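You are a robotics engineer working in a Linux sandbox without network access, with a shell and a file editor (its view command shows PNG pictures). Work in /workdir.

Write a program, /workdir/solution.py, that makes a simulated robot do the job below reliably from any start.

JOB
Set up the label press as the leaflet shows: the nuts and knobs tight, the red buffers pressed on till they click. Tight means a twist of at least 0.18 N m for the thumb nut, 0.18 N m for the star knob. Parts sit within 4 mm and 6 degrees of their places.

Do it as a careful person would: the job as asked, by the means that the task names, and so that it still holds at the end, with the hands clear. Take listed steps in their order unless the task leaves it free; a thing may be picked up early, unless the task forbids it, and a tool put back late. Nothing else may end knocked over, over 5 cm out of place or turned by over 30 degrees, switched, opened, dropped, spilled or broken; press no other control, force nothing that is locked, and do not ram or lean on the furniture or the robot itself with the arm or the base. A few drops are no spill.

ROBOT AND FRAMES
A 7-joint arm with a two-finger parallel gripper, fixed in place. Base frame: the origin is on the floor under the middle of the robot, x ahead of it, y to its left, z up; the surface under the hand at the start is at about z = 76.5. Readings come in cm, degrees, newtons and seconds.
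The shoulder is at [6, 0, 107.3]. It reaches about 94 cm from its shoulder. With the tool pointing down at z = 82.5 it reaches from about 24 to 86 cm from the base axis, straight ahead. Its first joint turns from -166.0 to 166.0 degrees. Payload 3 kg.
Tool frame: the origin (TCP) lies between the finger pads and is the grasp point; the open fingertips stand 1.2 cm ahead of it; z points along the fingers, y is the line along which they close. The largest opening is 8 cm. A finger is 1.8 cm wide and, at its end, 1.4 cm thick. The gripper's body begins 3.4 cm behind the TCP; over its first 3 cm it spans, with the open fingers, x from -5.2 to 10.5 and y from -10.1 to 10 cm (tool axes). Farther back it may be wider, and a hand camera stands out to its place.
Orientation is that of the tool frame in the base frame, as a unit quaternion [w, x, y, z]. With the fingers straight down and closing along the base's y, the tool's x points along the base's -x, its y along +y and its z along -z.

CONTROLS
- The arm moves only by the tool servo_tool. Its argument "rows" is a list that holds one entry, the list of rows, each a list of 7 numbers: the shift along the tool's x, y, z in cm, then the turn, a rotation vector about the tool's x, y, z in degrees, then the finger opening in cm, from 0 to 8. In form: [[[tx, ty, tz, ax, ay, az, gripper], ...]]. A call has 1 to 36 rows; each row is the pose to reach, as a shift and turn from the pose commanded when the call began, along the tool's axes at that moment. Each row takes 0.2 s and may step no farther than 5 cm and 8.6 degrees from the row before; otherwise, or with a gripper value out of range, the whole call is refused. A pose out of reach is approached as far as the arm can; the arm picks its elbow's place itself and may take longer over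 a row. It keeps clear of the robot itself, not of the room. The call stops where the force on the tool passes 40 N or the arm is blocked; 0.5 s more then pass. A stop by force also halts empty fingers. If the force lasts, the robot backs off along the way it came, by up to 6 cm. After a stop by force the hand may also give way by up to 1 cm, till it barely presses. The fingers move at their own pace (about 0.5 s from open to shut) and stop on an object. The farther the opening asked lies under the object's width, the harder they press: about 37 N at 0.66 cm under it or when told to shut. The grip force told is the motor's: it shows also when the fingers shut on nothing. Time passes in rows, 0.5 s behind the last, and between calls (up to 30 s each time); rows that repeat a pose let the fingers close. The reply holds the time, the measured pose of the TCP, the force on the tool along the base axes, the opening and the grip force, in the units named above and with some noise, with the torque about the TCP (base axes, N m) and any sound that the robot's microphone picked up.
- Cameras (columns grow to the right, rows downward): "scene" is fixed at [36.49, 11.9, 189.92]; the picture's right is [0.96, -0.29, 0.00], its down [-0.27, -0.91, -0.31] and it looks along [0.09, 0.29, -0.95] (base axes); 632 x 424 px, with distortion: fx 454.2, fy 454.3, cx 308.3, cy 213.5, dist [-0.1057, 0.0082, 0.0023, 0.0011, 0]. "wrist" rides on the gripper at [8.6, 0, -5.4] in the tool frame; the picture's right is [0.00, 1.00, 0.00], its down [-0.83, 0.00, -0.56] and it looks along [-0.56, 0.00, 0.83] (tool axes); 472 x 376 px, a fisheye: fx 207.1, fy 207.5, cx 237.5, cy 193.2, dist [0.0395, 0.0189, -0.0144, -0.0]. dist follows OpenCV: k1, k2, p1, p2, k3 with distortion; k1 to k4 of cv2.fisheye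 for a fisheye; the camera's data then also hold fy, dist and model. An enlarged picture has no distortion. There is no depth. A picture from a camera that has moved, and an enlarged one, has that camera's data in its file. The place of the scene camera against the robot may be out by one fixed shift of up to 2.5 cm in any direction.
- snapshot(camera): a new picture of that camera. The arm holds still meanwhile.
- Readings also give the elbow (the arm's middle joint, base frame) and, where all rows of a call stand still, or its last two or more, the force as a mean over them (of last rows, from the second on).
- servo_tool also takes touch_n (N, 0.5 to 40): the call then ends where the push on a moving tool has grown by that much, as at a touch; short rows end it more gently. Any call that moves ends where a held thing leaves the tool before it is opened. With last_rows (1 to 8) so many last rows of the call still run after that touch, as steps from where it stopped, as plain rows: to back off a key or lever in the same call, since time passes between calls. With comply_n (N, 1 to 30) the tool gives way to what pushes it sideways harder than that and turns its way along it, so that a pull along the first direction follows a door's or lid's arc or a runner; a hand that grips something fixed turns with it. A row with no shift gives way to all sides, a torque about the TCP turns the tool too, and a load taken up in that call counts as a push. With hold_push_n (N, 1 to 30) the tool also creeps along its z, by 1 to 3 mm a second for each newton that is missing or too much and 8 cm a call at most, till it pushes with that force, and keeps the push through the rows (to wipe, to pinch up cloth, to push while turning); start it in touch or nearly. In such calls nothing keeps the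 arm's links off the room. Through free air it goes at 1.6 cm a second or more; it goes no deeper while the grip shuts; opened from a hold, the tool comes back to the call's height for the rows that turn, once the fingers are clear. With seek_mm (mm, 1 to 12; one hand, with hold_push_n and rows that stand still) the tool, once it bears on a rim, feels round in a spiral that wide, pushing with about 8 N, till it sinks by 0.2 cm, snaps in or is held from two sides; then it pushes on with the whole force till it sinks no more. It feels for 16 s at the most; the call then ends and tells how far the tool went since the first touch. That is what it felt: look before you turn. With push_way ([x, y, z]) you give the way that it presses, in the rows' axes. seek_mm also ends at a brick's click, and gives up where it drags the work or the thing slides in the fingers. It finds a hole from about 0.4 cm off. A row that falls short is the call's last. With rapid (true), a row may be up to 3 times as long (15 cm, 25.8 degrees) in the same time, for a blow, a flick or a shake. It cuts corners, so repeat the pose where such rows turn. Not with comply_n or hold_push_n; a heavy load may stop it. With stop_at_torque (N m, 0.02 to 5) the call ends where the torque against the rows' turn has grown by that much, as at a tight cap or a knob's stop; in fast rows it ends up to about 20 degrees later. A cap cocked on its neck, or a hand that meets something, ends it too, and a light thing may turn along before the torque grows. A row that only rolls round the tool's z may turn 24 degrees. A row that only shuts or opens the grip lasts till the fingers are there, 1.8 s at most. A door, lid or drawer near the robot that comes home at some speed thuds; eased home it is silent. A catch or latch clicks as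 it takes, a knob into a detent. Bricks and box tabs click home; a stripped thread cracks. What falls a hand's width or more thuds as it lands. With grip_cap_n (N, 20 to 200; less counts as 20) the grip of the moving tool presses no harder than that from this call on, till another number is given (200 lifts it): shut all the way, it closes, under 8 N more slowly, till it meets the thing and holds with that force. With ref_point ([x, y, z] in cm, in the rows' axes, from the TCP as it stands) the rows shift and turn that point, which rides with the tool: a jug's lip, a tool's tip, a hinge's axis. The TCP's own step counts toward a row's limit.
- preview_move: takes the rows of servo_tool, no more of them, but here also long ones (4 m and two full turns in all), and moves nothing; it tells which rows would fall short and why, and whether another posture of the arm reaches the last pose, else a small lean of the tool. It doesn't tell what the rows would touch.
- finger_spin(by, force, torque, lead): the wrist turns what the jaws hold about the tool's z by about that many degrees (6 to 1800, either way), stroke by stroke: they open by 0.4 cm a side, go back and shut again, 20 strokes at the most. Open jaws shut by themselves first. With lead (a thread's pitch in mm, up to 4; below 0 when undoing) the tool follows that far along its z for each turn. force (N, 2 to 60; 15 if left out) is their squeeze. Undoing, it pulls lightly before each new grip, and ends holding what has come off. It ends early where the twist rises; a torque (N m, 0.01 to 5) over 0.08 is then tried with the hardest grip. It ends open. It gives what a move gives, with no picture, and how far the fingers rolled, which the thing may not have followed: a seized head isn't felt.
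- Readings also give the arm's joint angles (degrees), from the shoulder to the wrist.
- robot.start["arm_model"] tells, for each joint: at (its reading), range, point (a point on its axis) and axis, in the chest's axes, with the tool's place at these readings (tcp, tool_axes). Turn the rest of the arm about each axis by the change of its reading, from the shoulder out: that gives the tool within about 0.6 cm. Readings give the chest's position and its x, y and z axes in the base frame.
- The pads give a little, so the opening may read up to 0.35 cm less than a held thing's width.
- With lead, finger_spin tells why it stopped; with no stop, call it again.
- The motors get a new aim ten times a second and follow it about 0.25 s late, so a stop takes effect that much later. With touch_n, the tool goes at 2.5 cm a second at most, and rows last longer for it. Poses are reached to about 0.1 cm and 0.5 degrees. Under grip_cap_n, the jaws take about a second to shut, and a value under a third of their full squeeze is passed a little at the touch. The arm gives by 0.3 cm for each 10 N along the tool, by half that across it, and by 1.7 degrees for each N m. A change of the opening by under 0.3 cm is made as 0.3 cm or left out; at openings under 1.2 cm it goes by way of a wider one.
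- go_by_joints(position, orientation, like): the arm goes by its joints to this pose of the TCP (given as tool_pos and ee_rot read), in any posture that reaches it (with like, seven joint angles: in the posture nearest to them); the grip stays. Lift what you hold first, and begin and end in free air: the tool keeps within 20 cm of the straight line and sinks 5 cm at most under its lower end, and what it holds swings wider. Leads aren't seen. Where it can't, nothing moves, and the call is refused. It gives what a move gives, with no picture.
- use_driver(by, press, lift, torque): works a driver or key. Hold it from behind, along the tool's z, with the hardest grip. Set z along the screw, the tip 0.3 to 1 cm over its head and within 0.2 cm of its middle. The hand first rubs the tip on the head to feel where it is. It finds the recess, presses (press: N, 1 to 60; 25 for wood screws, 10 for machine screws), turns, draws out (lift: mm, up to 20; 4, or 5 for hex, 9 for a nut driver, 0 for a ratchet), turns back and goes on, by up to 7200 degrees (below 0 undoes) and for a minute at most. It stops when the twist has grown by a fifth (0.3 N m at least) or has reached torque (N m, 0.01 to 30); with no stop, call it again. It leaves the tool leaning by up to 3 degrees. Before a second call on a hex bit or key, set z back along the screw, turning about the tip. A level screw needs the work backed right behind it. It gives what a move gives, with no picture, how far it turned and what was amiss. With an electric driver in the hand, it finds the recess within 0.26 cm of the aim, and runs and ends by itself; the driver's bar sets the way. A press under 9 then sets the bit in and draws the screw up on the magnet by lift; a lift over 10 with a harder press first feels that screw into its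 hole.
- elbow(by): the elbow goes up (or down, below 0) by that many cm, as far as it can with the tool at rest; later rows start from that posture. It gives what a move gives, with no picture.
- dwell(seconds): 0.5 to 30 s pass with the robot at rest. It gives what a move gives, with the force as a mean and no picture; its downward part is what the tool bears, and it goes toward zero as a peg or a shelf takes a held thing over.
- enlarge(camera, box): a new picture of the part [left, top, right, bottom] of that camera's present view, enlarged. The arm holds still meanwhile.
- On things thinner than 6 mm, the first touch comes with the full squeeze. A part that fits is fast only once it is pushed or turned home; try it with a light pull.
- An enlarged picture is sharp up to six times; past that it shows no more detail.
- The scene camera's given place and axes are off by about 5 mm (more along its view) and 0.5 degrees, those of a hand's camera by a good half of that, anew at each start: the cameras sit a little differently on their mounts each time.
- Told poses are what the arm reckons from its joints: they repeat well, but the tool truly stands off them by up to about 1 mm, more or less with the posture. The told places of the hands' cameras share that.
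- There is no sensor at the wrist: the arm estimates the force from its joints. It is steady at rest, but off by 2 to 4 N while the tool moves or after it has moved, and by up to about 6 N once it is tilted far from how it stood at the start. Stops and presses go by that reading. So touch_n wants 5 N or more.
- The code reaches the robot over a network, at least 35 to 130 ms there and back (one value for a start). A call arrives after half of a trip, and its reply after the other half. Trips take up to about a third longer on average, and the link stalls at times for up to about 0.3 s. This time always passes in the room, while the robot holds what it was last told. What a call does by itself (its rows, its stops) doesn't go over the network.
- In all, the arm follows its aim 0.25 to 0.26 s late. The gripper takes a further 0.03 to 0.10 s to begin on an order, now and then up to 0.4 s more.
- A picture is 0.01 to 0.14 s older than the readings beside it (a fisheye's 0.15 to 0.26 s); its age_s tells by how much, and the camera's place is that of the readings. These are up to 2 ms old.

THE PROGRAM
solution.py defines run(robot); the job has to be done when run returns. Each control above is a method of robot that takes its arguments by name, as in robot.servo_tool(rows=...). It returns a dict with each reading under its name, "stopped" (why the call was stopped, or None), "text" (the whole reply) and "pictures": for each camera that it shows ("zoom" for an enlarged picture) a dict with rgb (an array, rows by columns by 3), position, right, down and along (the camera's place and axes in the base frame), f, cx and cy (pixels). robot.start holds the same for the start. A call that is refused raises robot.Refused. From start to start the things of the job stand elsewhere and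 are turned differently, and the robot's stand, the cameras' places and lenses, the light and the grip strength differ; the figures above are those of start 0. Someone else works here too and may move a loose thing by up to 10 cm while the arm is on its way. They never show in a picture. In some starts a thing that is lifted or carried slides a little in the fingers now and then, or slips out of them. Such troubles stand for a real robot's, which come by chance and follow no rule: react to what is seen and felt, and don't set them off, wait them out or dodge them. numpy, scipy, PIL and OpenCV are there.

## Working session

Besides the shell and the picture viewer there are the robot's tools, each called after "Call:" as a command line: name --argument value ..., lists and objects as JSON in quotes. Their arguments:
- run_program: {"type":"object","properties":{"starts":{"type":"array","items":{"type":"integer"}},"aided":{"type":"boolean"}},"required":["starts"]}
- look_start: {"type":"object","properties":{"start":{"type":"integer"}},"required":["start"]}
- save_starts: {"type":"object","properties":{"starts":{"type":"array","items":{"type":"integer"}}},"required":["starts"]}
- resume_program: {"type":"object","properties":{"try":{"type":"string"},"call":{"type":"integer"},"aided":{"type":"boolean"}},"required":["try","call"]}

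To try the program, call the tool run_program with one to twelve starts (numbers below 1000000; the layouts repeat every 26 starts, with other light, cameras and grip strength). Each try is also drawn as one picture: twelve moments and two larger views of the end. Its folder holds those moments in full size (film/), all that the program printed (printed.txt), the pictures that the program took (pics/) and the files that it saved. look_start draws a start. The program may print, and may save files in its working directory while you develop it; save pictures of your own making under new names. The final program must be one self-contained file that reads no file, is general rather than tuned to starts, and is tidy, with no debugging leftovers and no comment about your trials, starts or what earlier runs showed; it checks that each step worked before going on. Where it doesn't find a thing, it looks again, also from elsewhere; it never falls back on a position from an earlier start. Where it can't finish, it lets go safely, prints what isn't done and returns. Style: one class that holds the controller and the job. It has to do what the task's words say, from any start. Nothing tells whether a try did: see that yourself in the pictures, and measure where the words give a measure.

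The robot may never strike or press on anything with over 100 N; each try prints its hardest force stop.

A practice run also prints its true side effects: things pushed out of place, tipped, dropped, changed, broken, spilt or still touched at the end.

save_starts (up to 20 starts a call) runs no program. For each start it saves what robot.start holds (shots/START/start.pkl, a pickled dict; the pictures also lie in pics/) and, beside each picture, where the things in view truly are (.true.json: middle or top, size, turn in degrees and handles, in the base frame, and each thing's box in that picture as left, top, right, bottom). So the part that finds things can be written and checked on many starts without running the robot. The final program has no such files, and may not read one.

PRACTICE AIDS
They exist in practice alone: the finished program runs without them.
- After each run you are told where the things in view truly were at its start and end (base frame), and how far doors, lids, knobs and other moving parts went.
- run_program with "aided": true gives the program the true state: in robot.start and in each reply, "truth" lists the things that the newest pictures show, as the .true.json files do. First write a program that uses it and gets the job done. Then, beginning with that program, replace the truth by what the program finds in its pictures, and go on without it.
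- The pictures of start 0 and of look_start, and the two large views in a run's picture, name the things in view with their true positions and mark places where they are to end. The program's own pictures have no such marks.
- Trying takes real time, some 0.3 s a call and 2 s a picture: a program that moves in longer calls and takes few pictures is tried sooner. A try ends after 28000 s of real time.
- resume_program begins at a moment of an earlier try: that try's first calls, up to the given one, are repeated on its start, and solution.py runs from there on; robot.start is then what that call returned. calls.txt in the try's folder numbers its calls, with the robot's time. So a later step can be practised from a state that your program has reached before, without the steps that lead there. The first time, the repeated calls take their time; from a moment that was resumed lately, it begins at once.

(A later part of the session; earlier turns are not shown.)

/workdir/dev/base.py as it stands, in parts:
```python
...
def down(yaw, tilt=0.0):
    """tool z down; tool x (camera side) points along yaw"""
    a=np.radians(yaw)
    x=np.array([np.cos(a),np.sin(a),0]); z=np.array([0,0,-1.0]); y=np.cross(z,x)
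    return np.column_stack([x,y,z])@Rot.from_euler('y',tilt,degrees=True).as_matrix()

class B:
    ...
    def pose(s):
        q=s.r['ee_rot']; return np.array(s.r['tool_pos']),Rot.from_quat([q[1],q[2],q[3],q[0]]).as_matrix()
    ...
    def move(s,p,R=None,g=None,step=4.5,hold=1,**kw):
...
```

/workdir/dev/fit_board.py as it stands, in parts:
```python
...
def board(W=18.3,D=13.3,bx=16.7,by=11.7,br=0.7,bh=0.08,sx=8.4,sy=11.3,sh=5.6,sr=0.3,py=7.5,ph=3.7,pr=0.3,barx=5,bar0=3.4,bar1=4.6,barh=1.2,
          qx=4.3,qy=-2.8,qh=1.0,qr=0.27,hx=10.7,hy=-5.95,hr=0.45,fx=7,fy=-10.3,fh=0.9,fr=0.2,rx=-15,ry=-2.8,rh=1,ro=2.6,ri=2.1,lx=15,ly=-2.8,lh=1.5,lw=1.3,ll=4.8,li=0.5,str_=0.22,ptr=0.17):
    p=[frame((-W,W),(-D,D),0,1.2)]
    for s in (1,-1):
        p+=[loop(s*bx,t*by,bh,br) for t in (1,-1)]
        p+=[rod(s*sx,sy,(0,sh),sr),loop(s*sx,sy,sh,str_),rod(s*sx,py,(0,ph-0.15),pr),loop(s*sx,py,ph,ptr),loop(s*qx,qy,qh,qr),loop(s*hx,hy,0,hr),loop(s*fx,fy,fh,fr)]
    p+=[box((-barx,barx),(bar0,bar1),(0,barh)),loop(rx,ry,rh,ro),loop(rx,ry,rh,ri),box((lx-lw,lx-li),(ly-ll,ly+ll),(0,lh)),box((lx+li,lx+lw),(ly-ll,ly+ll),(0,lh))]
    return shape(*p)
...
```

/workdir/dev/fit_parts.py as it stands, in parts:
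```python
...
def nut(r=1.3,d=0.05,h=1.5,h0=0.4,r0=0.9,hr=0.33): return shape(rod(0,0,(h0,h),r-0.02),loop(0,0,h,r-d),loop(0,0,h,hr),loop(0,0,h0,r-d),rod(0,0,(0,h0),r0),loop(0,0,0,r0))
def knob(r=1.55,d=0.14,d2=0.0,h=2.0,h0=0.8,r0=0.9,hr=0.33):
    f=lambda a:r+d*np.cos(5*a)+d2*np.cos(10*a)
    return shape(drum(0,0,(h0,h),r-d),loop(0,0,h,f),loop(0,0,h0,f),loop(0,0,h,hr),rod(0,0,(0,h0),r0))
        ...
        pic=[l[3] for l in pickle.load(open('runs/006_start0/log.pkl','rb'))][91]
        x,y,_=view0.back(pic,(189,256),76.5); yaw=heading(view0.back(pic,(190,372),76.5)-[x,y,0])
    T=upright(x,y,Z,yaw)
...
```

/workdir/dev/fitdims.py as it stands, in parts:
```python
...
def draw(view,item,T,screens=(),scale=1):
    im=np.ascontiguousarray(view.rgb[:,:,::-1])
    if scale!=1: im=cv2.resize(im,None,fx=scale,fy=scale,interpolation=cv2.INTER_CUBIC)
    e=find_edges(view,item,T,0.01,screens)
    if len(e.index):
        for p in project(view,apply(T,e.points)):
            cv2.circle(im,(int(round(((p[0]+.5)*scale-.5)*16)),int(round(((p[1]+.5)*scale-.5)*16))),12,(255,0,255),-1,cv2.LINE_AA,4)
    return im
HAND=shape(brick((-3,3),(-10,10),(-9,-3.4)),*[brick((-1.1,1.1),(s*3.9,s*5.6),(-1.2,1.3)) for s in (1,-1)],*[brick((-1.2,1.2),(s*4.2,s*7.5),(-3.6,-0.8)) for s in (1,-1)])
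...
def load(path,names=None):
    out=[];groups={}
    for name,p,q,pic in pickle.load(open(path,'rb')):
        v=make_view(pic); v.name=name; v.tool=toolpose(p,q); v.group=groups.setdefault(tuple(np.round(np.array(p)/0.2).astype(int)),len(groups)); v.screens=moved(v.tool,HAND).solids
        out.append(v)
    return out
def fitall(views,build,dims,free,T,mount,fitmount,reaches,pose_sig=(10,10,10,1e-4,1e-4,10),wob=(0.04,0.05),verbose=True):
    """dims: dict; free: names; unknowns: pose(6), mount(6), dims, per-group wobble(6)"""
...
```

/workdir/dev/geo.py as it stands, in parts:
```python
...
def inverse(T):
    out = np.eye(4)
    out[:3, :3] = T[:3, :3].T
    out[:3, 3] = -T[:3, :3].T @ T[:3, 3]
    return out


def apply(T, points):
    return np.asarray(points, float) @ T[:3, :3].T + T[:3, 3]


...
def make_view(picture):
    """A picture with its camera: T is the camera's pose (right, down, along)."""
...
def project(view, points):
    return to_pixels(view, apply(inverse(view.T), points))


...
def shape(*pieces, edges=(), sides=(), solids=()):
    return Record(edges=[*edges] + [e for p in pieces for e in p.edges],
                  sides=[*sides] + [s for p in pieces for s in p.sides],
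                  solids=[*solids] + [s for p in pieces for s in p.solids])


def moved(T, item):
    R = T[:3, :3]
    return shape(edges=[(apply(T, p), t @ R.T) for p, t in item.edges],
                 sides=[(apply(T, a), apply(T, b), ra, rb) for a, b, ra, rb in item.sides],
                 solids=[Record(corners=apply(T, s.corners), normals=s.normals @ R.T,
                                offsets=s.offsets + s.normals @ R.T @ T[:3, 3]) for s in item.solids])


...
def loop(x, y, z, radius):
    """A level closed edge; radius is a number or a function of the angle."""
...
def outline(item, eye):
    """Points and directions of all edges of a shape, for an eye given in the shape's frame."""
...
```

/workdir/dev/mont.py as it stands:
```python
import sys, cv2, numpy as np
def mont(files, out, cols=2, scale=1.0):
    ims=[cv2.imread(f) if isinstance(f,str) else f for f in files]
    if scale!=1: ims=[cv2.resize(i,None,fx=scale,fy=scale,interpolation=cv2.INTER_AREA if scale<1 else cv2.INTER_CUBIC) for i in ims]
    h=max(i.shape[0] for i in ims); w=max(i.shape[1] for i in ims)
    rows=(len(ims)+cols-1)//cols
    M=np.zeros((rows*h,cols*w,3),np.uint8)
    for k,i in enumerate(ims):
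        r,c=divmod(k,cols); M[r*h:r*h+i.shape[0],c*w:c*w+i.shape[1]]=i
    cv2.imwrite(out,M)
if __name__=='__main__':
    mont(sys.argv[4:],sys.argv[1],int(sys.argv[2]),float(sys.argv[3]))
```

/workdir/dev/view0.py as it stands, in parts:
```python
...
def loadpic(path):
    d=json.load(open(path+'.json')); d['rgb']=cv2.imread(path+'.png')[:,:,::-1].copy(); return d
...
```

View /workdir/dev/m1.png

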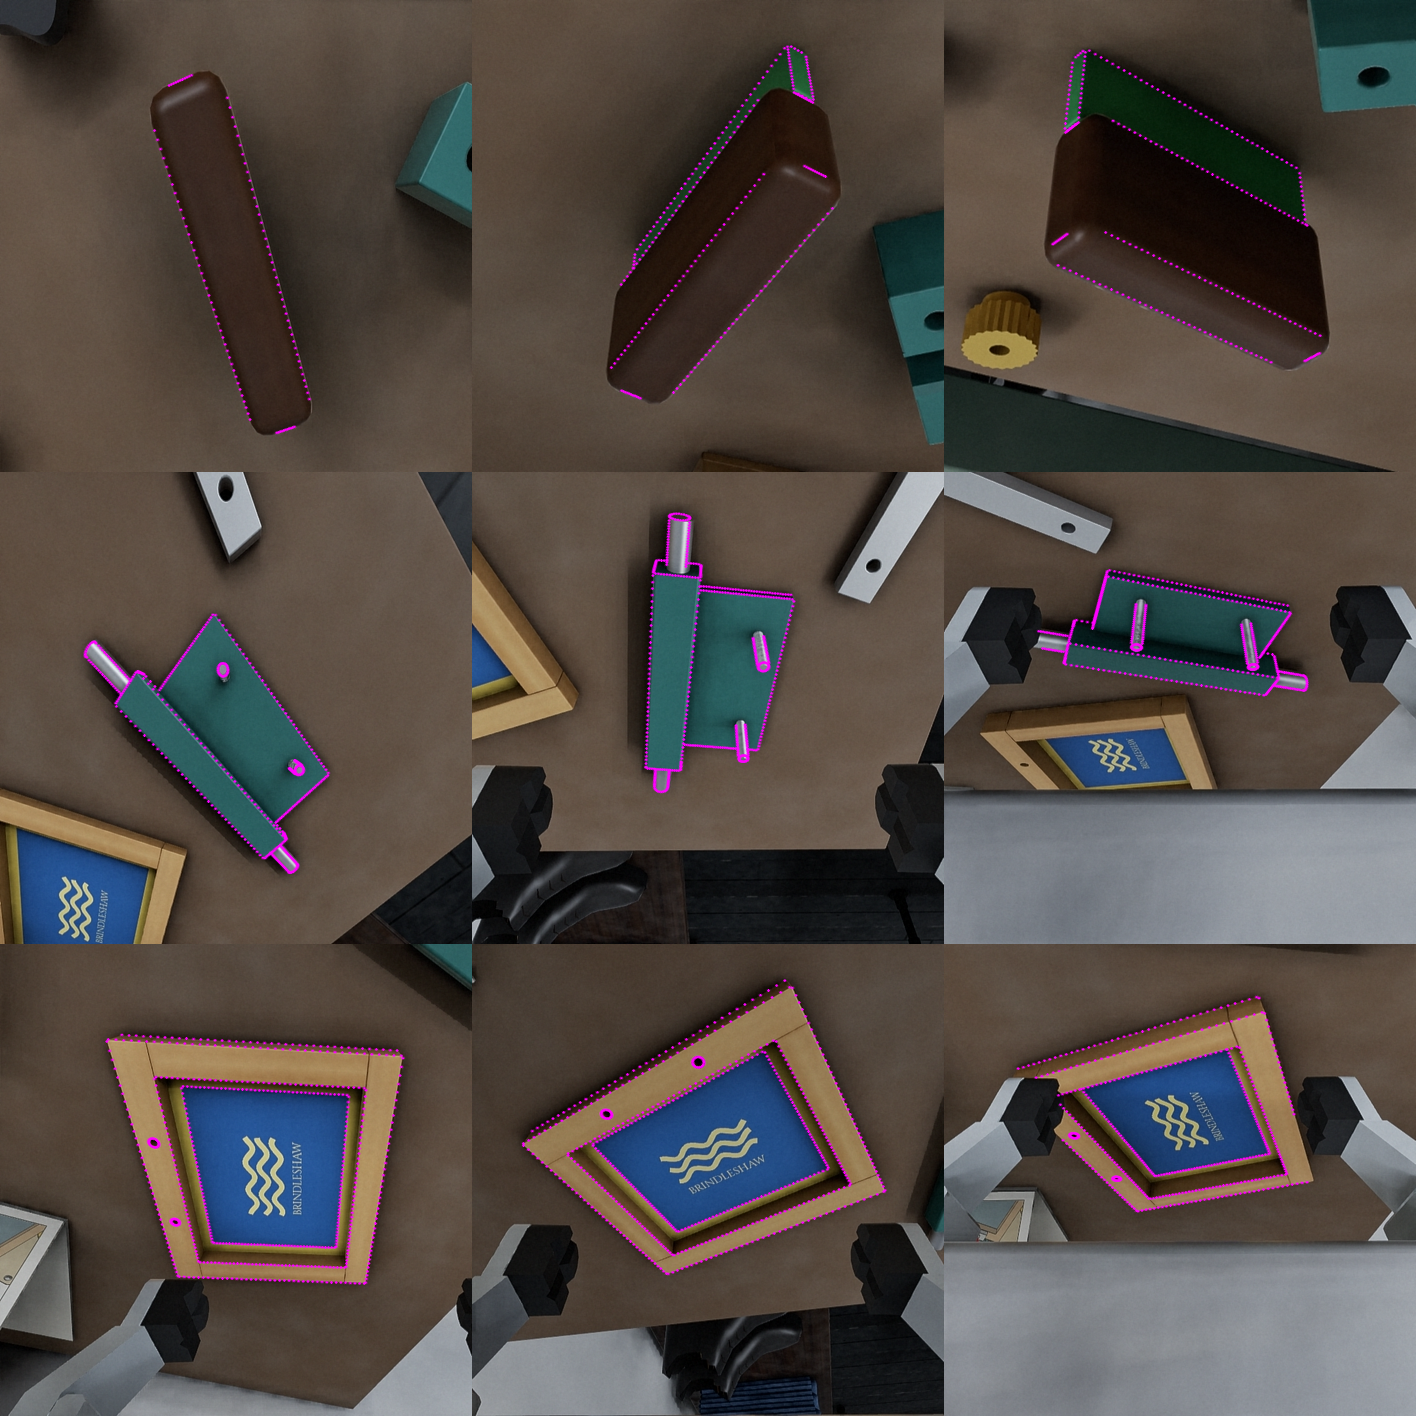

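View /workdir/dev/m2.png

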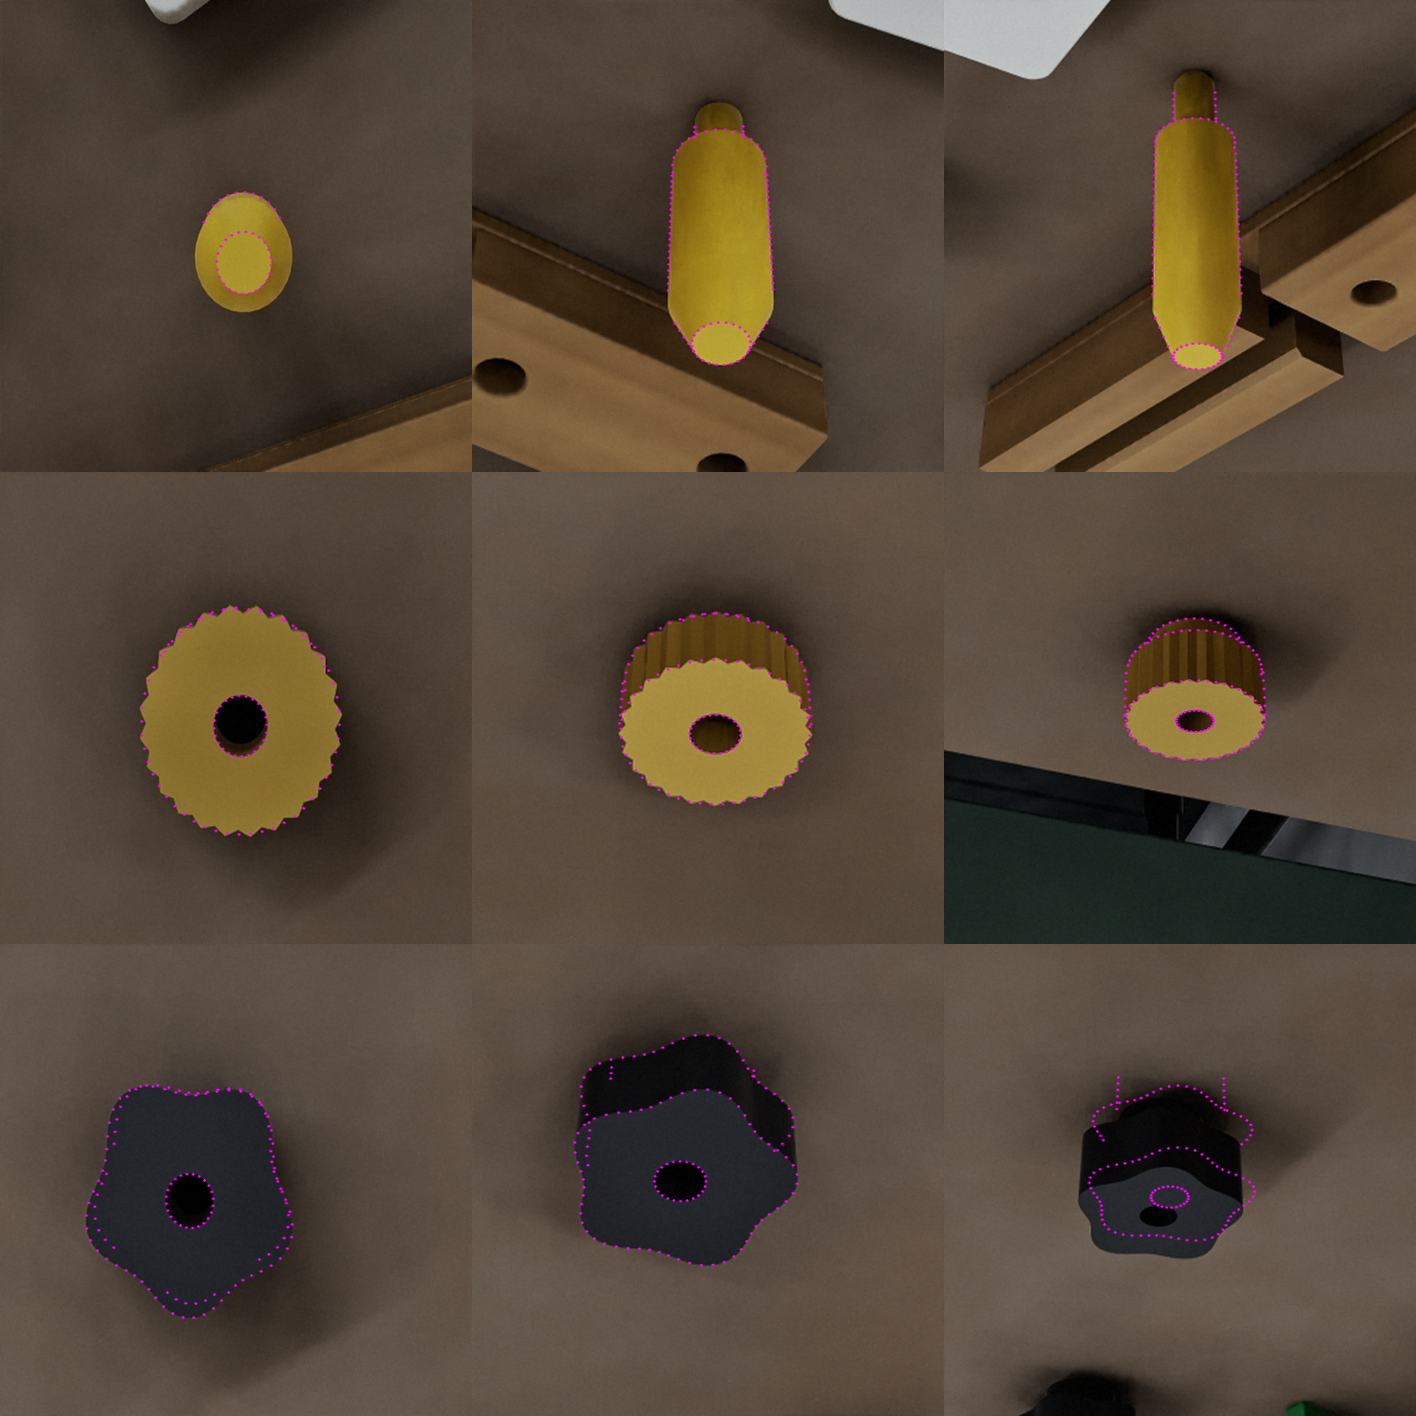

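```bash
cd /workdir && export OMP_NUM_THREADS=1 OPENBLAS_NUM_THREADS=1 && sed -i 's/def knob(r=1.55,d=0.14,d2=0.0,h=2.0,h0=0.8,r0=0.9/def knob(r=1.36,d=0.13,d2=0.0,h=1.8,h0=0.6,r0=0.9/; s/^Z=74.05/Z=73.85/; s/view0.back(pic,(189,256),76.5)/view0.back(pic,(189,256),76.3)/' dev/fit_parts.py && python3 dev/fit_parts.py knob && cat > dev/fit_board2.py <<'EOF'
import sys; sys.path.insert(0,'dev')
from fit_board import *
T,dims,m=pickle.load(open('dev/board0.pkl','rb'))
views=load('runs/006_start0/log.pkl')[:67]
import view0
for g,ks in enumerate(((3,4,5,6,7),(11,12,13,14,15),(18,19,20,21,22),(26,27,28,29,30))):
    for k in ks:
        v=make_view(view0.loadpic(f'runs/004_start0/pics/{k:03d}_zoom')); v.group=100+g; v.name='x'
        Tc=np.eye(4); Tc[:3,:3]=np.array([[0,1,0],[-0.8269,0,-0.5623],[-0.5623,0,0.8269]]).T; Tc[:3,3]=[8.6,0,-5.4]
        v.screens=moved(v.told@inverse(Tc),HAND).solids; views.append(v)
dims.update(sh=4.95,str_=0.25,ph=3.7,ptr=0.17,li=0.42,fh=1.0,fr=0.18)
def b2(**d):
    qh2=d.pop('qh2'); qr2=d.pop('qr2'); fr2=d.pop('fr2'); fh2=d.pop('fh2')
    return shape(board(**d),*[shape(loop(s*d['qx'],d['qy'],qh2,qr2),loop(s*d['fx'],d['fy'],fh2,fr2)) for s in (1,-1)])
dims.update(qh2=1.1,qr2=0.28,fr2=0.3,fh2=0.88)
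T,dims,m=fitall(views,b2,dims,list(dims),T,m,True,[0.2,0.1,0.1,0.05,0.05,0.05,0.03,0.03],pose_sig=(1,1,1e-4,1e-4,1e-4,1),wob=(0.02,0.03))
it=b2(**dims)
ims=[]
for i,P in ((36,(-8.5,9.5,4)),(27,(8.5,9.5,3)),(69,(-8.5,9.5,3)),(5,(-4.3,-3,1)),(68,(-7,-10.5,1)),(65,(15.2,-3,1.6))):
    im=draw(views[i],it,T,views[i].screens,3); c=(project(views[i],apply(T,[P]))[0]*3).astype(int).clip(236,472*3-236)
    ims.append(im[c[1]-236:c[1]+236,c[0]-236:c[0]+236])
mont(ims+[cv2.imread('dev/m1.png')[:472,k*472:k*472+472] for k in range(3)],'dev/m2.png',3)
EOF
python3 dev/fit_board2.py
cat > dev/e3.py <<'EOF'
def run(robot):
    b=B(robot)
    log=[]
    sc=robot.start['pictures']['scene']
    A=np.array([sc['right'],sc['down'],sc['along']])
    P=np.array([25,50,100.0])
    print(sc['position'])
    az=np.degrees(np.arctan2(sc['position'][1]-P[1],sc['position'][0]-P[0]))
    def shot(name):
        p,R=b.pose(); v=A@(p+R@[2,0,-7]-sc['position']); u=np.array([sc['cx'],sc['cy']])+sc['f']*v[:2]/v[2]; h=sc['f']*15/v[2]
        r=robot.enlarge(camera='scene',box=[int(max(0,u[0]-h*1.4)),int(max(0,u[1]-h)),int(min(632,u[0]+1.4*h)),int(min(424,u[1]+h))])
        log.append((name,b.r['tool_pos'],b.r['ee_rot'],dict(r['pictures']['zoom'])))
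    for yaw,tilt in ((az,0),(az+45,0),(az+90,0),(az+180,0),(az,30),(az,-30),(az,60)):
        b.move(P,down(yaw,tilt)); shot('hand')
    b.move([45,20,100],down(210))
    for g in (8,5,2.2,0):
        b.move([45,20,100],down(210),g=g,hold=4); print(b.r['width'])
        for box in ([130,215,345,335],[100,220,200,320],[275,220,375,320]) if g==8 else ([int(237-25-g*13),225,int(237+25+g*13),325],):
            r=robot.enlarge(camera='wrist',box=box); log.append(('f%g'%b.r['width'],b.r['tool_pos'],b.r['ee_rot'],dict(r['pictures']['zoom'])))
    pickle.dump(log,open('log.pkl','wb'))
    # fine positioning
    p=np.array([45,20,95.0]); R=down(210)
    b.move(p,R)
    for k in range(4): b.move(p,R)
    for d in (0.02,0.04,0.06,0.1,0.2,0.1,0): b.move(p+[d,0,0],R)
    for d in (0.1,0.2,0.4,0.2,0): b.move(p,down(210+d))
EOF
cat dev/base.py dev/e3.py > solution.py
```

```text
== knob
n 311 median px 0.14 <1px 0.94
pose [55.406 14.02  73.894] [-0.   -0.   12.01] mount [-0.005 -0.046  0.409  0.1   -0.185  0.337] sd [0. 0. 0. 0. 0. 0.]
{'r': 1.37, 'd': 0.133, 'd2': -0.0, 'h': 1.714, 'h0': 0.53, 'r0': 1.378, 'hr': 0.329}
wobble rms [0.004 0.002 0.007 0.006 0.006 0.001]
n 22676 median px 0.28 <1px 0.88
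pose [38.083 45.336 75.846] [  0.    -0.   -44.99] mount [-0.006 -0.05   0.411  0.09  -0.186  0.34 ] sd [0.011 0.008 0.016 0.012 0.026 0.037]
{'W': 18.457, 'D': 13.461, 'bx': 16.787, 'by': 11.788, 'br': 0.685, 'bh': 0.123, 'sx': 8.498, 'sy': 11.433, 'sh': 4.893, 'sr': 0.296, 'py': 7.618, 'ph': 3.799, 'pr': 0.298, 'barx': 4.969, 'bar0': 3.455, 'bar1': 4.609, 'barh': 1.122, 'qx': 4.301, 'qy': -2.981, 'qh': 0.981, 'qr': 0.4, 'hx': 10.839, 'hy': -6.003, 'hr': 0.44, 'fx': 6.997, 'fy': -10.482, 'fh': 0.905, 'fr': 0.175, 'rx': -15.194, 'ry': -2.985, 'rh': 0.91, 'ro': 2.593, 'ri': 2.12, 'lx': 15.196, 'ly': -2.979, 'lh': 1.597, 'lw': 1.302, 'll': 4.8, 'li': 0.386, 'str_': 0.135, 'ptr': 0.17, 'qh2': 1.105, 'qr2': 0.277, 'fr2': 0.299, 'fh2': 0.786}
wobble rms [0.008 0.012 0.014 0.014 0.015 0.019]
```

View /workdir/dev/m2.png

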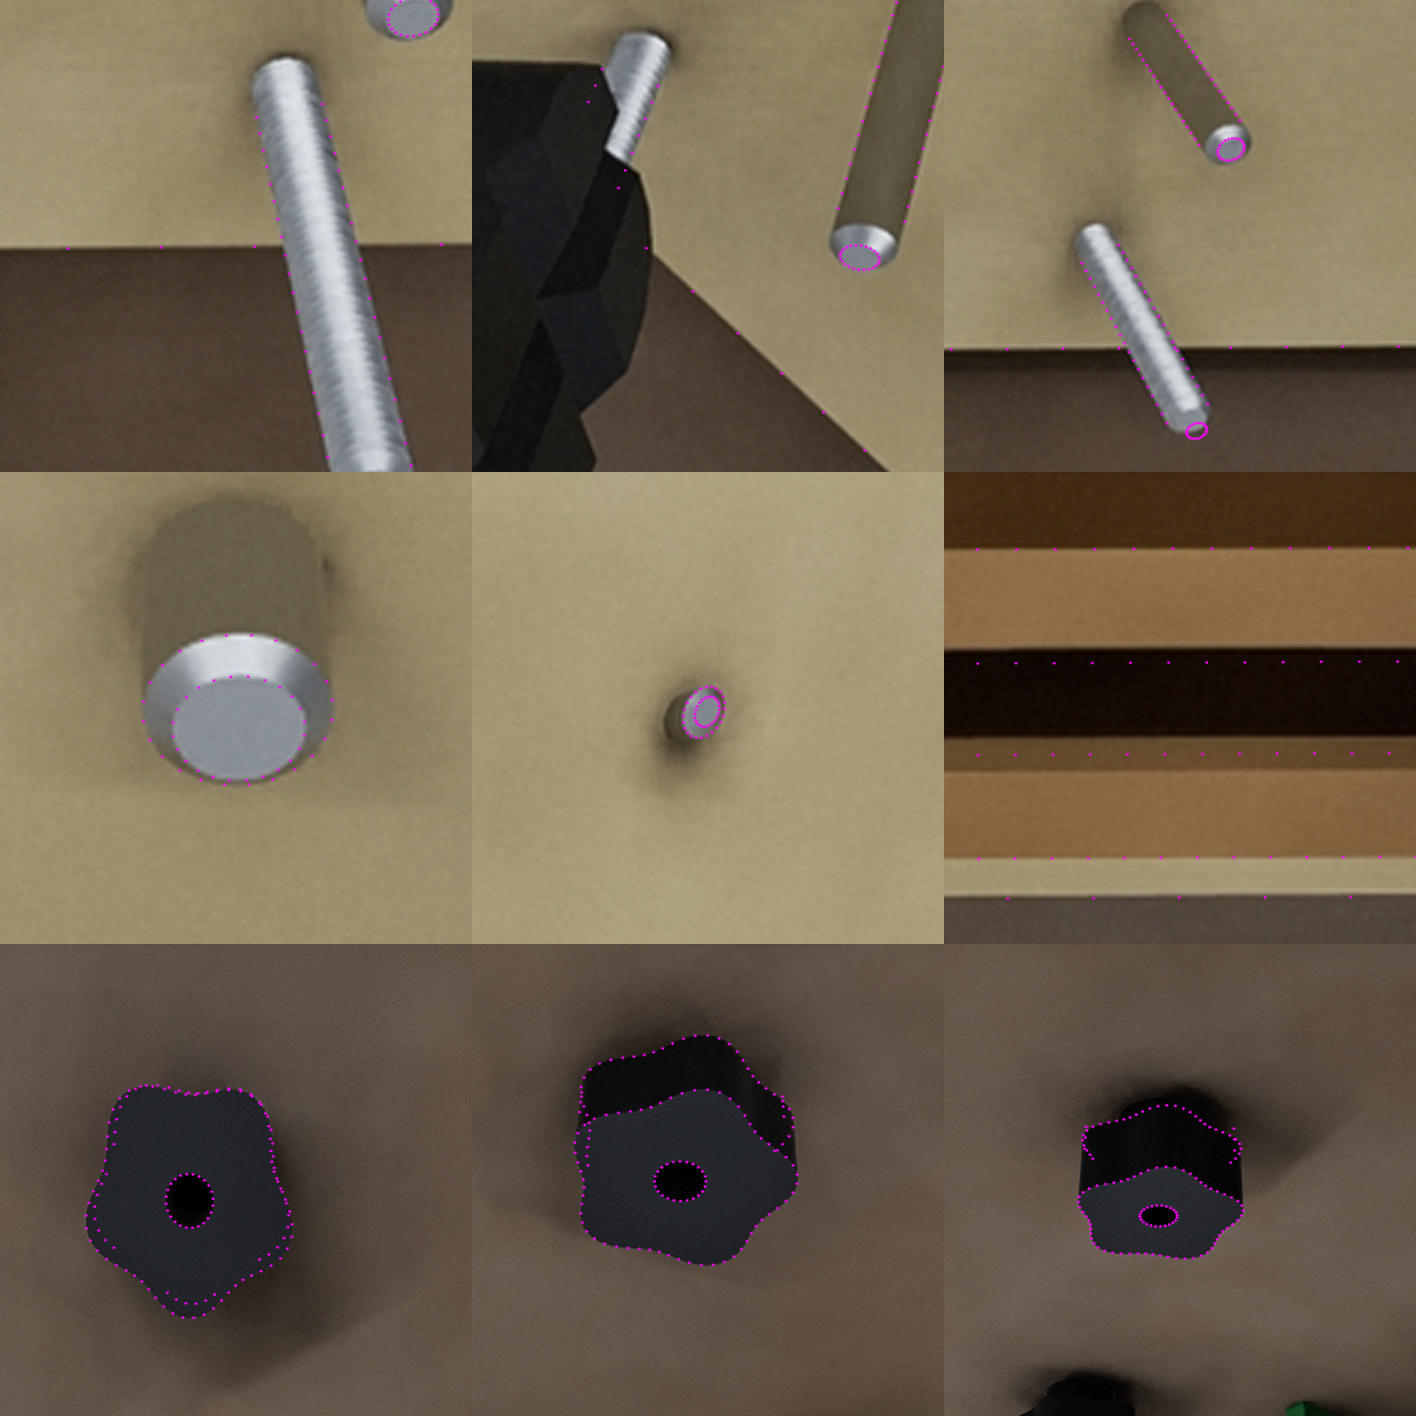

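Call:
run_program --starts '[1]'

```text
start 1: the program ran to its end; ended at 52 s after 42 calls; force stops 0; side effects: none; picture: runs/007_start1/film.png
truly, at the start (base frame, cm): bearing block middle [78.0, 37.8, 76.0], turned 52.0 degrees; bearing strap middle [55.4, 6.9, 75.0], turned 58.0 degrees; guide peg middle [44.1, 17.9, 77.2], turned -166.0 degrees; bearing block middle [47.7, 23.2, 76.0], turned -155.0 degrees; bearing strap middle [71.3, 9.0, 75.0], turned -73.0 degrees; guide peg middle [67.8, 23.1, 77.2], turned 166.0 degrees; hinge arm middle [6.2, 62.4, 76.4], turned -45.0 degrees; label platen middle [57.6, 15.2, 75.3], turned -50.0 degrees; label screen middle [17.9, 82.2, 75.3], turned 156.0 degrees; screen clamp middle [3.6, 53.1, 75.0], turned -45.0 degrees; label squeegee middle [70.0, 40.8, 77.2], turned -136.0 degrees; sealed ink pot middle [81.7, 13.2, 76.6], turned 162.0 degrees; thumb nut middle [31.5, 21.2, 75.2], turned 147.0 degrees; rubber buffer middle [68.4, 3.6, 75.4], turned -146.0 degrees; thumb nut middle [64.3, 0.4, 75.2], turned -111.0 degrees; rubber buffer middle [54.6, 29.7, 75.4], turned 86.0 degrees
truly, at the end (base frame, cm): bearing block middle [78.0, 37.8, 76.0], turned 52.0 degrees; bearing strap middle [55.4, 6.9, 75.0], turned 58.0 degrees; guide peg middle [44.1, 17.9, 77.2], turned -166.0 degrees; bearing block middle [47.7, 23.2, 76.0], turned -155.0 degrees; bearing strap middle [71.3, 9.0, 75.0], turned -73.0 degrees; guide peg middle [67.8, 23.1, 77.2], turned 166.0 degrees; hinge arm middle [6.2, 62.4, 76.4], turned -45.0 degrees; label platen middle [57.6, 15.2, 75.3], turned -50.0 degrees; label screen middle [17.9, 82.2, 75.3], turned 156.0 degrees; screen clamp middle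 [3.6, 53.1, 75.0], turned -45.0 degrees; label squeegee middle [70.0, 40.8, 77.2], turned -136.0 degrees; sealed ink pot middle [81.7, 13.2, 76.6], turned 162.0 degrees; thumb nut middle [31.5, 21.2, 75.2], turned 147.0 degrees; rubber buffer middle [68.4, 3.6, 75.4], turned -146.0 degrees; thumb nut middle [64.3, 0.4, 75.2], turned -111.0 degrees; rubber buffer middle [54.6, 29.7, 75.4], turned 86.0 degrees
.8, 3.7, 48.3, -5.9] [] real 1.0
2.21
move 5 t 33.6 err [ 0.   -0.09  0.01] [ 0.36 -0.02  0.34] None F [0.5, 1.4, 0.5] [15.2, -13.6, 11.9, 144.7, 3.2, 48.6, -5.0] [] real 1.5
0.0
move 3 t 35.0 err [-0.04  0.06  0.04] [ 0.02  0.36 -0.16] None F [1.2, 0.3, 1.7] [15.1, -7.8, 12.3, 147.2, 2.4, 40.8, -4.8] [] real 1.4
move 2 t 36.1 err [-0.04  0.02 -0.07] [-0.39  0.13 -0.27] None F [0.5, 0.7, 1.8] [15.2, -7.8, 12.1, 147.5, 3.1, 40.3, -5.3] [] real 1.2
move 2 t 37.2 err [ 0.02 -0.08  0.04] [-0.05 -0.25  0.34] None F [-0.4, 0.1, 1.8] [15.0, -8.1, 12.2, 147.7, 2.7, 39.9, -4.7] [] real 0.7
move 2 t 38.2 err [0.03 0.03 0.02] [ 0.36 -0.02 -0.27] None F [-0.5, -0.9, 0.6] [15.0, -7.8, 12.4, 147.4, 2.0, 40.2, -4.4] [] real 1.0
move 2 t 39.2 err [-0.02  0.03 -0.09] [-0.22 -0.06  0.2 ] None F [0.1, -0.8, 2.2] [15.1, -7.7, 12.2, 147.4, 2.8, 40.2, -4.7] [] real 1.0
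move 2 t 40.2 err [-0.02 -0.01  0.09] [-0.11 -0.03  0.2 ] None F [-0.2, -0.7, 1.8] [15.1, -8.0, 12.2, 147.4, 2.8, 40.4, -4.8] [] real 1.3
move 2 t 41.2 err [ 0.04 -0.03 -0.06] [ 0.24  0.42 -0.27] None F [-0.4, -1.3, 1.8] [15.0, -7.5, 12.3, 147.1, 2.1, 40.6, -4.7] [] real 1.0
move 2 t 42.3 err [0.   0.06 0.05] [ 0.12 -0.44 -0.27] None F [-0.7, -1.5, 2.1] [15.1, -7.9, 12.3, 147.6, 2.5, 39.8, -4.8] [] real 0.7
move 2 t 43.3 err [-0.05 -0.05  0.03] [-0.22 -0.06  0.34] None F [-1.5, -1.1, 1.7] [15.0, -7.8, 12.2, 147.4, 2.8, 40.3, -4.8] [] real 1.0
move 2 t 44.4 err [ 0.02  0.02 -0.07] [ 0.05  0.25 -0.13] None F [-2.1, -2.1, 2.0] [15.0, -7.3, 12.3, 146.9, 2.2, 40.5, -4.7] [] real 1.0
move 2 t 45.6 err [0.01 0.04 0.02] [ 0.05  0.25 -0.13] None F [-0.9, -1.3, 1.9] [15.0, -7.6, 12.3, 147.1, 2.3, 40.6, -4.7] [] real 1.0
move 2 t 46.6 err [-0.01 -0.03  0.03] [-0.02 -0.36  0.45] None F [0.2, -0.4, 1.3] [15.0, -8.1, 12.2, 147.8, 2.7, 39.7, -4.5] [] real 0.5
move 2 t 47.6 err [-0.01 -0.04  0.01] [-0.36  0.02 -0.03] None F [1.1, -0.1, 0.7] [15.1, -7.9, 12.1, 147.5, 3.0, 40.3, -5.4] [] real 0.5
move 2 t 48.6 err [-0.01  0.   -0.06] [ 0.39 -0.13 -0.4 ] None F [0.8, -0.3, 1.4] [15.1, -7.8, 12.4, 147.6, 2.0, 39.9, -4.8] [] real 0.5
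move 2 t 49.7 err [-0.01 -0.01  0.01] [0.16 0.28 0.27] None F [-0.3, -0.5, 0.7] [15.0, -7.8, 12.3, 147.3, 2.4, 40.6, -4.7] [] real 0.9
move 2 t 50.7 err [ 0.   -0.02  0.02] [-0.25  0.05  0.07] None F [-1.3, -0.2, 1.0] [15.1, -7.9, 12.1, 147.5, 3.0, 40.3, -5.3] [] real 1.0
move 2 t 51.7 err [0.04 0.06 0.04] [-0.02 -0.36 -0.13] None F [-1.1, 0.2, 1.0] [15.1, -8.0, 12.3, 147.7, 2.7, 39.7, -4.9] [] real 0.7
```

```bash
cd /workdir && python3 - <<'EOF'
import sys; sys.path.insert(0,'dev')
from fitdims import *
from mont import mont
vs=load('runs/007_start1/log.pkl')
ims=[]
for v in vs[:6]:
    im=np.ascontiguousarray(v.rgb[:,:,::-1])
    it=box((-5.2,10.5),(-10.1,10),(-6.4,-3.4))
    for p in project(v,apply(v.tool,outline(it,np.zeros(3))[0])): cv2.circle(im,(int(p[0]),int(p[1])),1,(255,0,255),-1)
    p=project(v,v.tool[:3,3][None])[0]; cv2.circle(im,(int(p[0]),int(p[1])),3,(0,0,255),-1)
    ims.append(im)
mont(ims,'dev/m1.png',2)
mont([np.ascontiguousarray(v.rgb[:,:,::-1]) for v in vs[7:]],'dev/m2.png',3)
print([v.name for v in vs])
EOF
```

```text
['hand', 'hand', 'hand', 'hand', 'hand', 'hand', 'hand', 'f8', 'f8', 'f8', 'f5', 'f2.21', 'f0']
```

View /workdir/dev/m1.png

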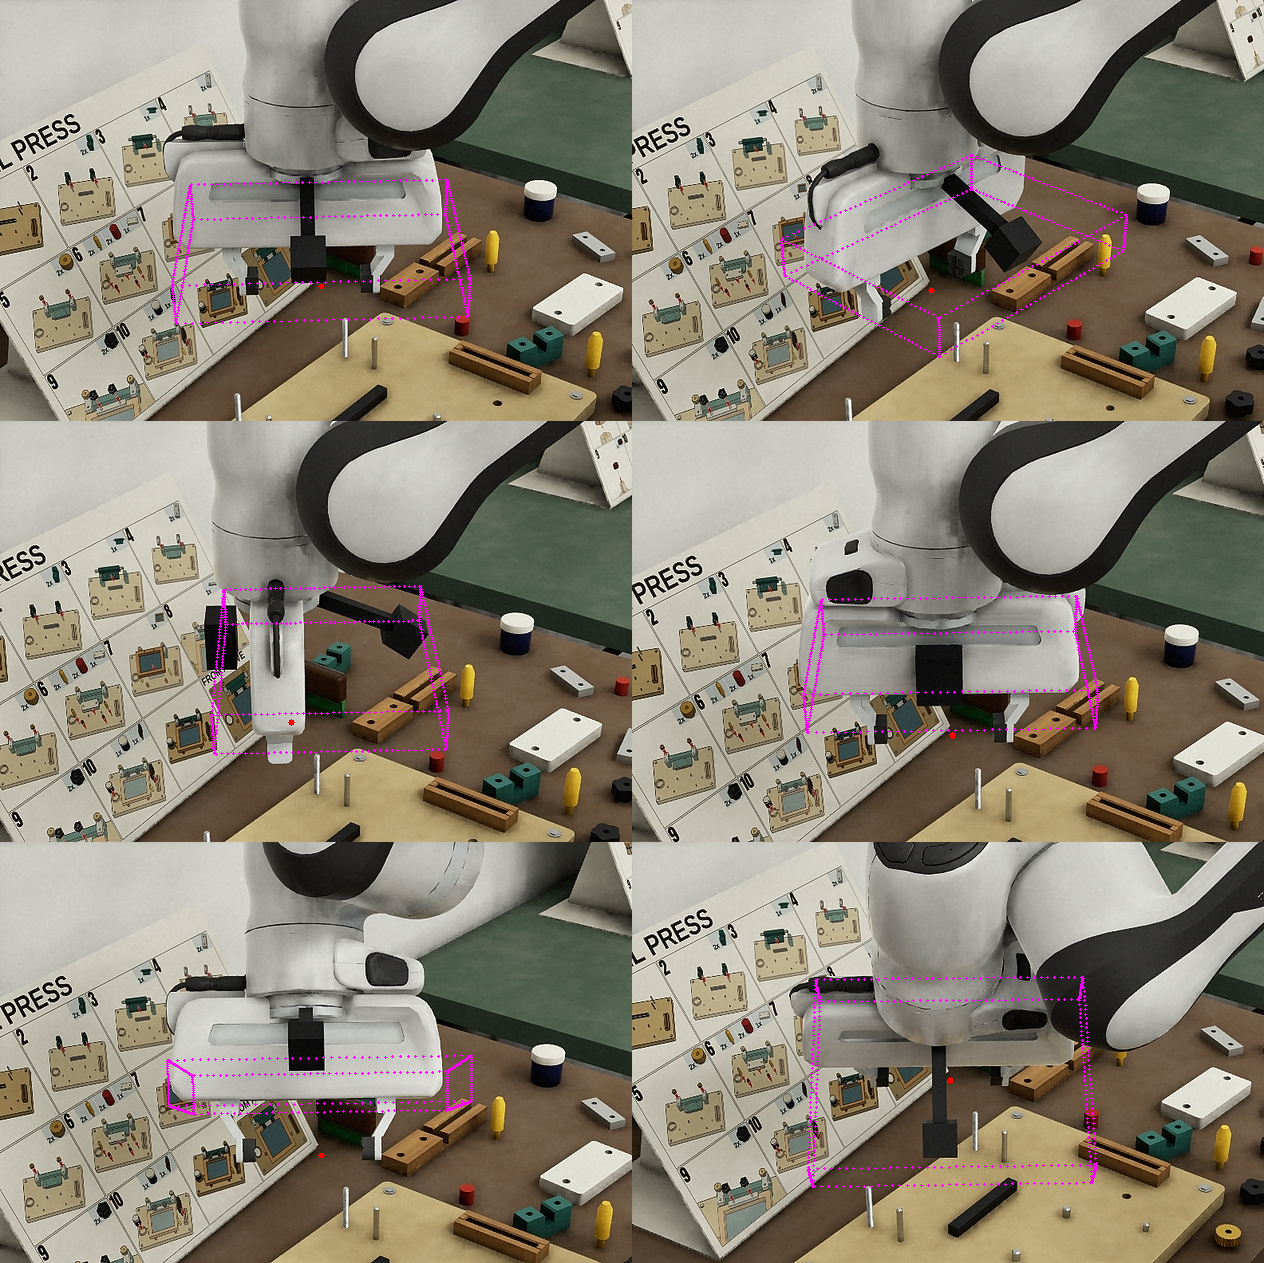

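View /workdir/dev/m2.png

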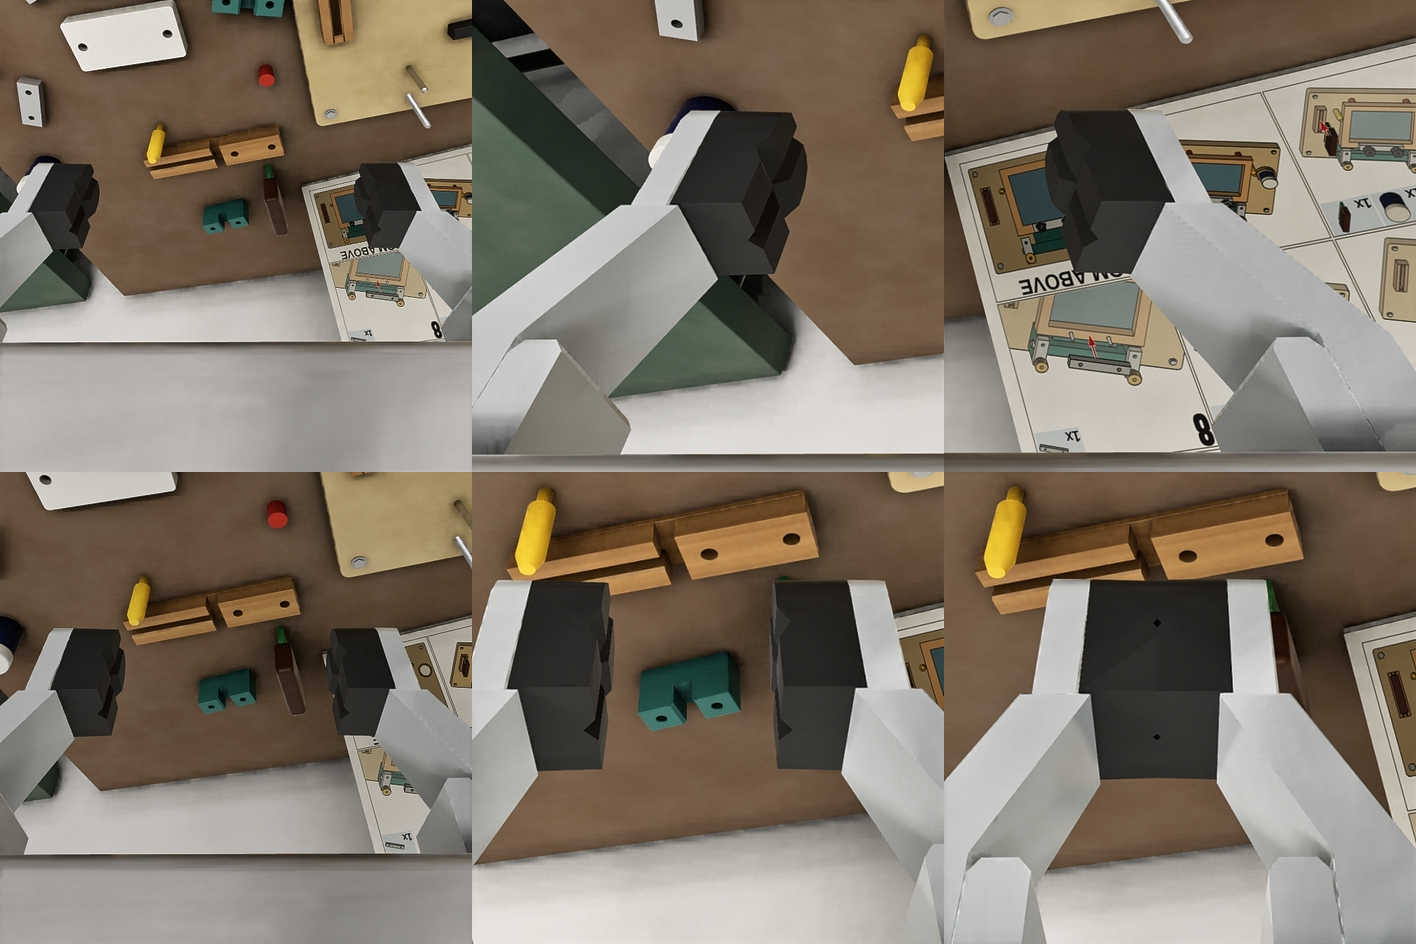

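```bash
cd /workdir && cat > dev/e4.py <<'EOF'
def run(robot):
    b=B(robot)
    b.move([42,42,95],down(225))
    p0,R0=b.pose()
    def show(tag,r):
        b.r=r; p,R=b.pose(); print(tag,r['time'],np.round(p-p0,2),np.round(Rot.from_matrix(R0.T@R).as_rotvec(degrees=True),2),r['force'],r['torque'],r['joint angles'])
    for k in range(4): show('dwell',robot.dwell(seconds=0.5))
    for k in range(3): show('dwell3',robot.dwell(seconds=3))
    for k in range(5): show('zero',robot.servo_tool(rows=[[[0,0,0,0,0,0,8]]]))
    for k in range(3): show('zero5',robot.servo_tool(rows=[[[0,0,0,0,0,0,8]]*5]))
    for k in range(8): show('x+.02',robot.servo_tool(rows=[[[0.02,0,0,0,0,0,8]]]))
    for k in range(8): show('x-.02',robot.servo_tool(rows=[[[-0.02,0,0,0,0,0,8]]]))
    for k in range(8): show('z+.3',robot.servo_tool(rows=[[[0,0,0.3,0,0,0,8]]]))
    for k in range(4): show('z-.6 slow',robot.servo_tool(rows=[[[0,0,-0.1*i,0,0,0,8] for i in range(1,7)]]))
    for k in range(4): show('z+1 touch',robot.servo_tool(rows=[[[0,0,1,0,0,0,8]]],touch_n=6))
    for k in range(3): show('snap',{**b.r,**robot.snapshot(camera='wrist')}) 
    print(robot.snapshot(camera='wrist').keys(), b.r.keys())
    print(robot.preview_move(rows=[[[0,0,0,0,0,0,8],[-70,0,0,0,0,0,8]]]))
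EOF
cat dev/base.py dev/e4.py > solution.py
```

```text
(no output)
```

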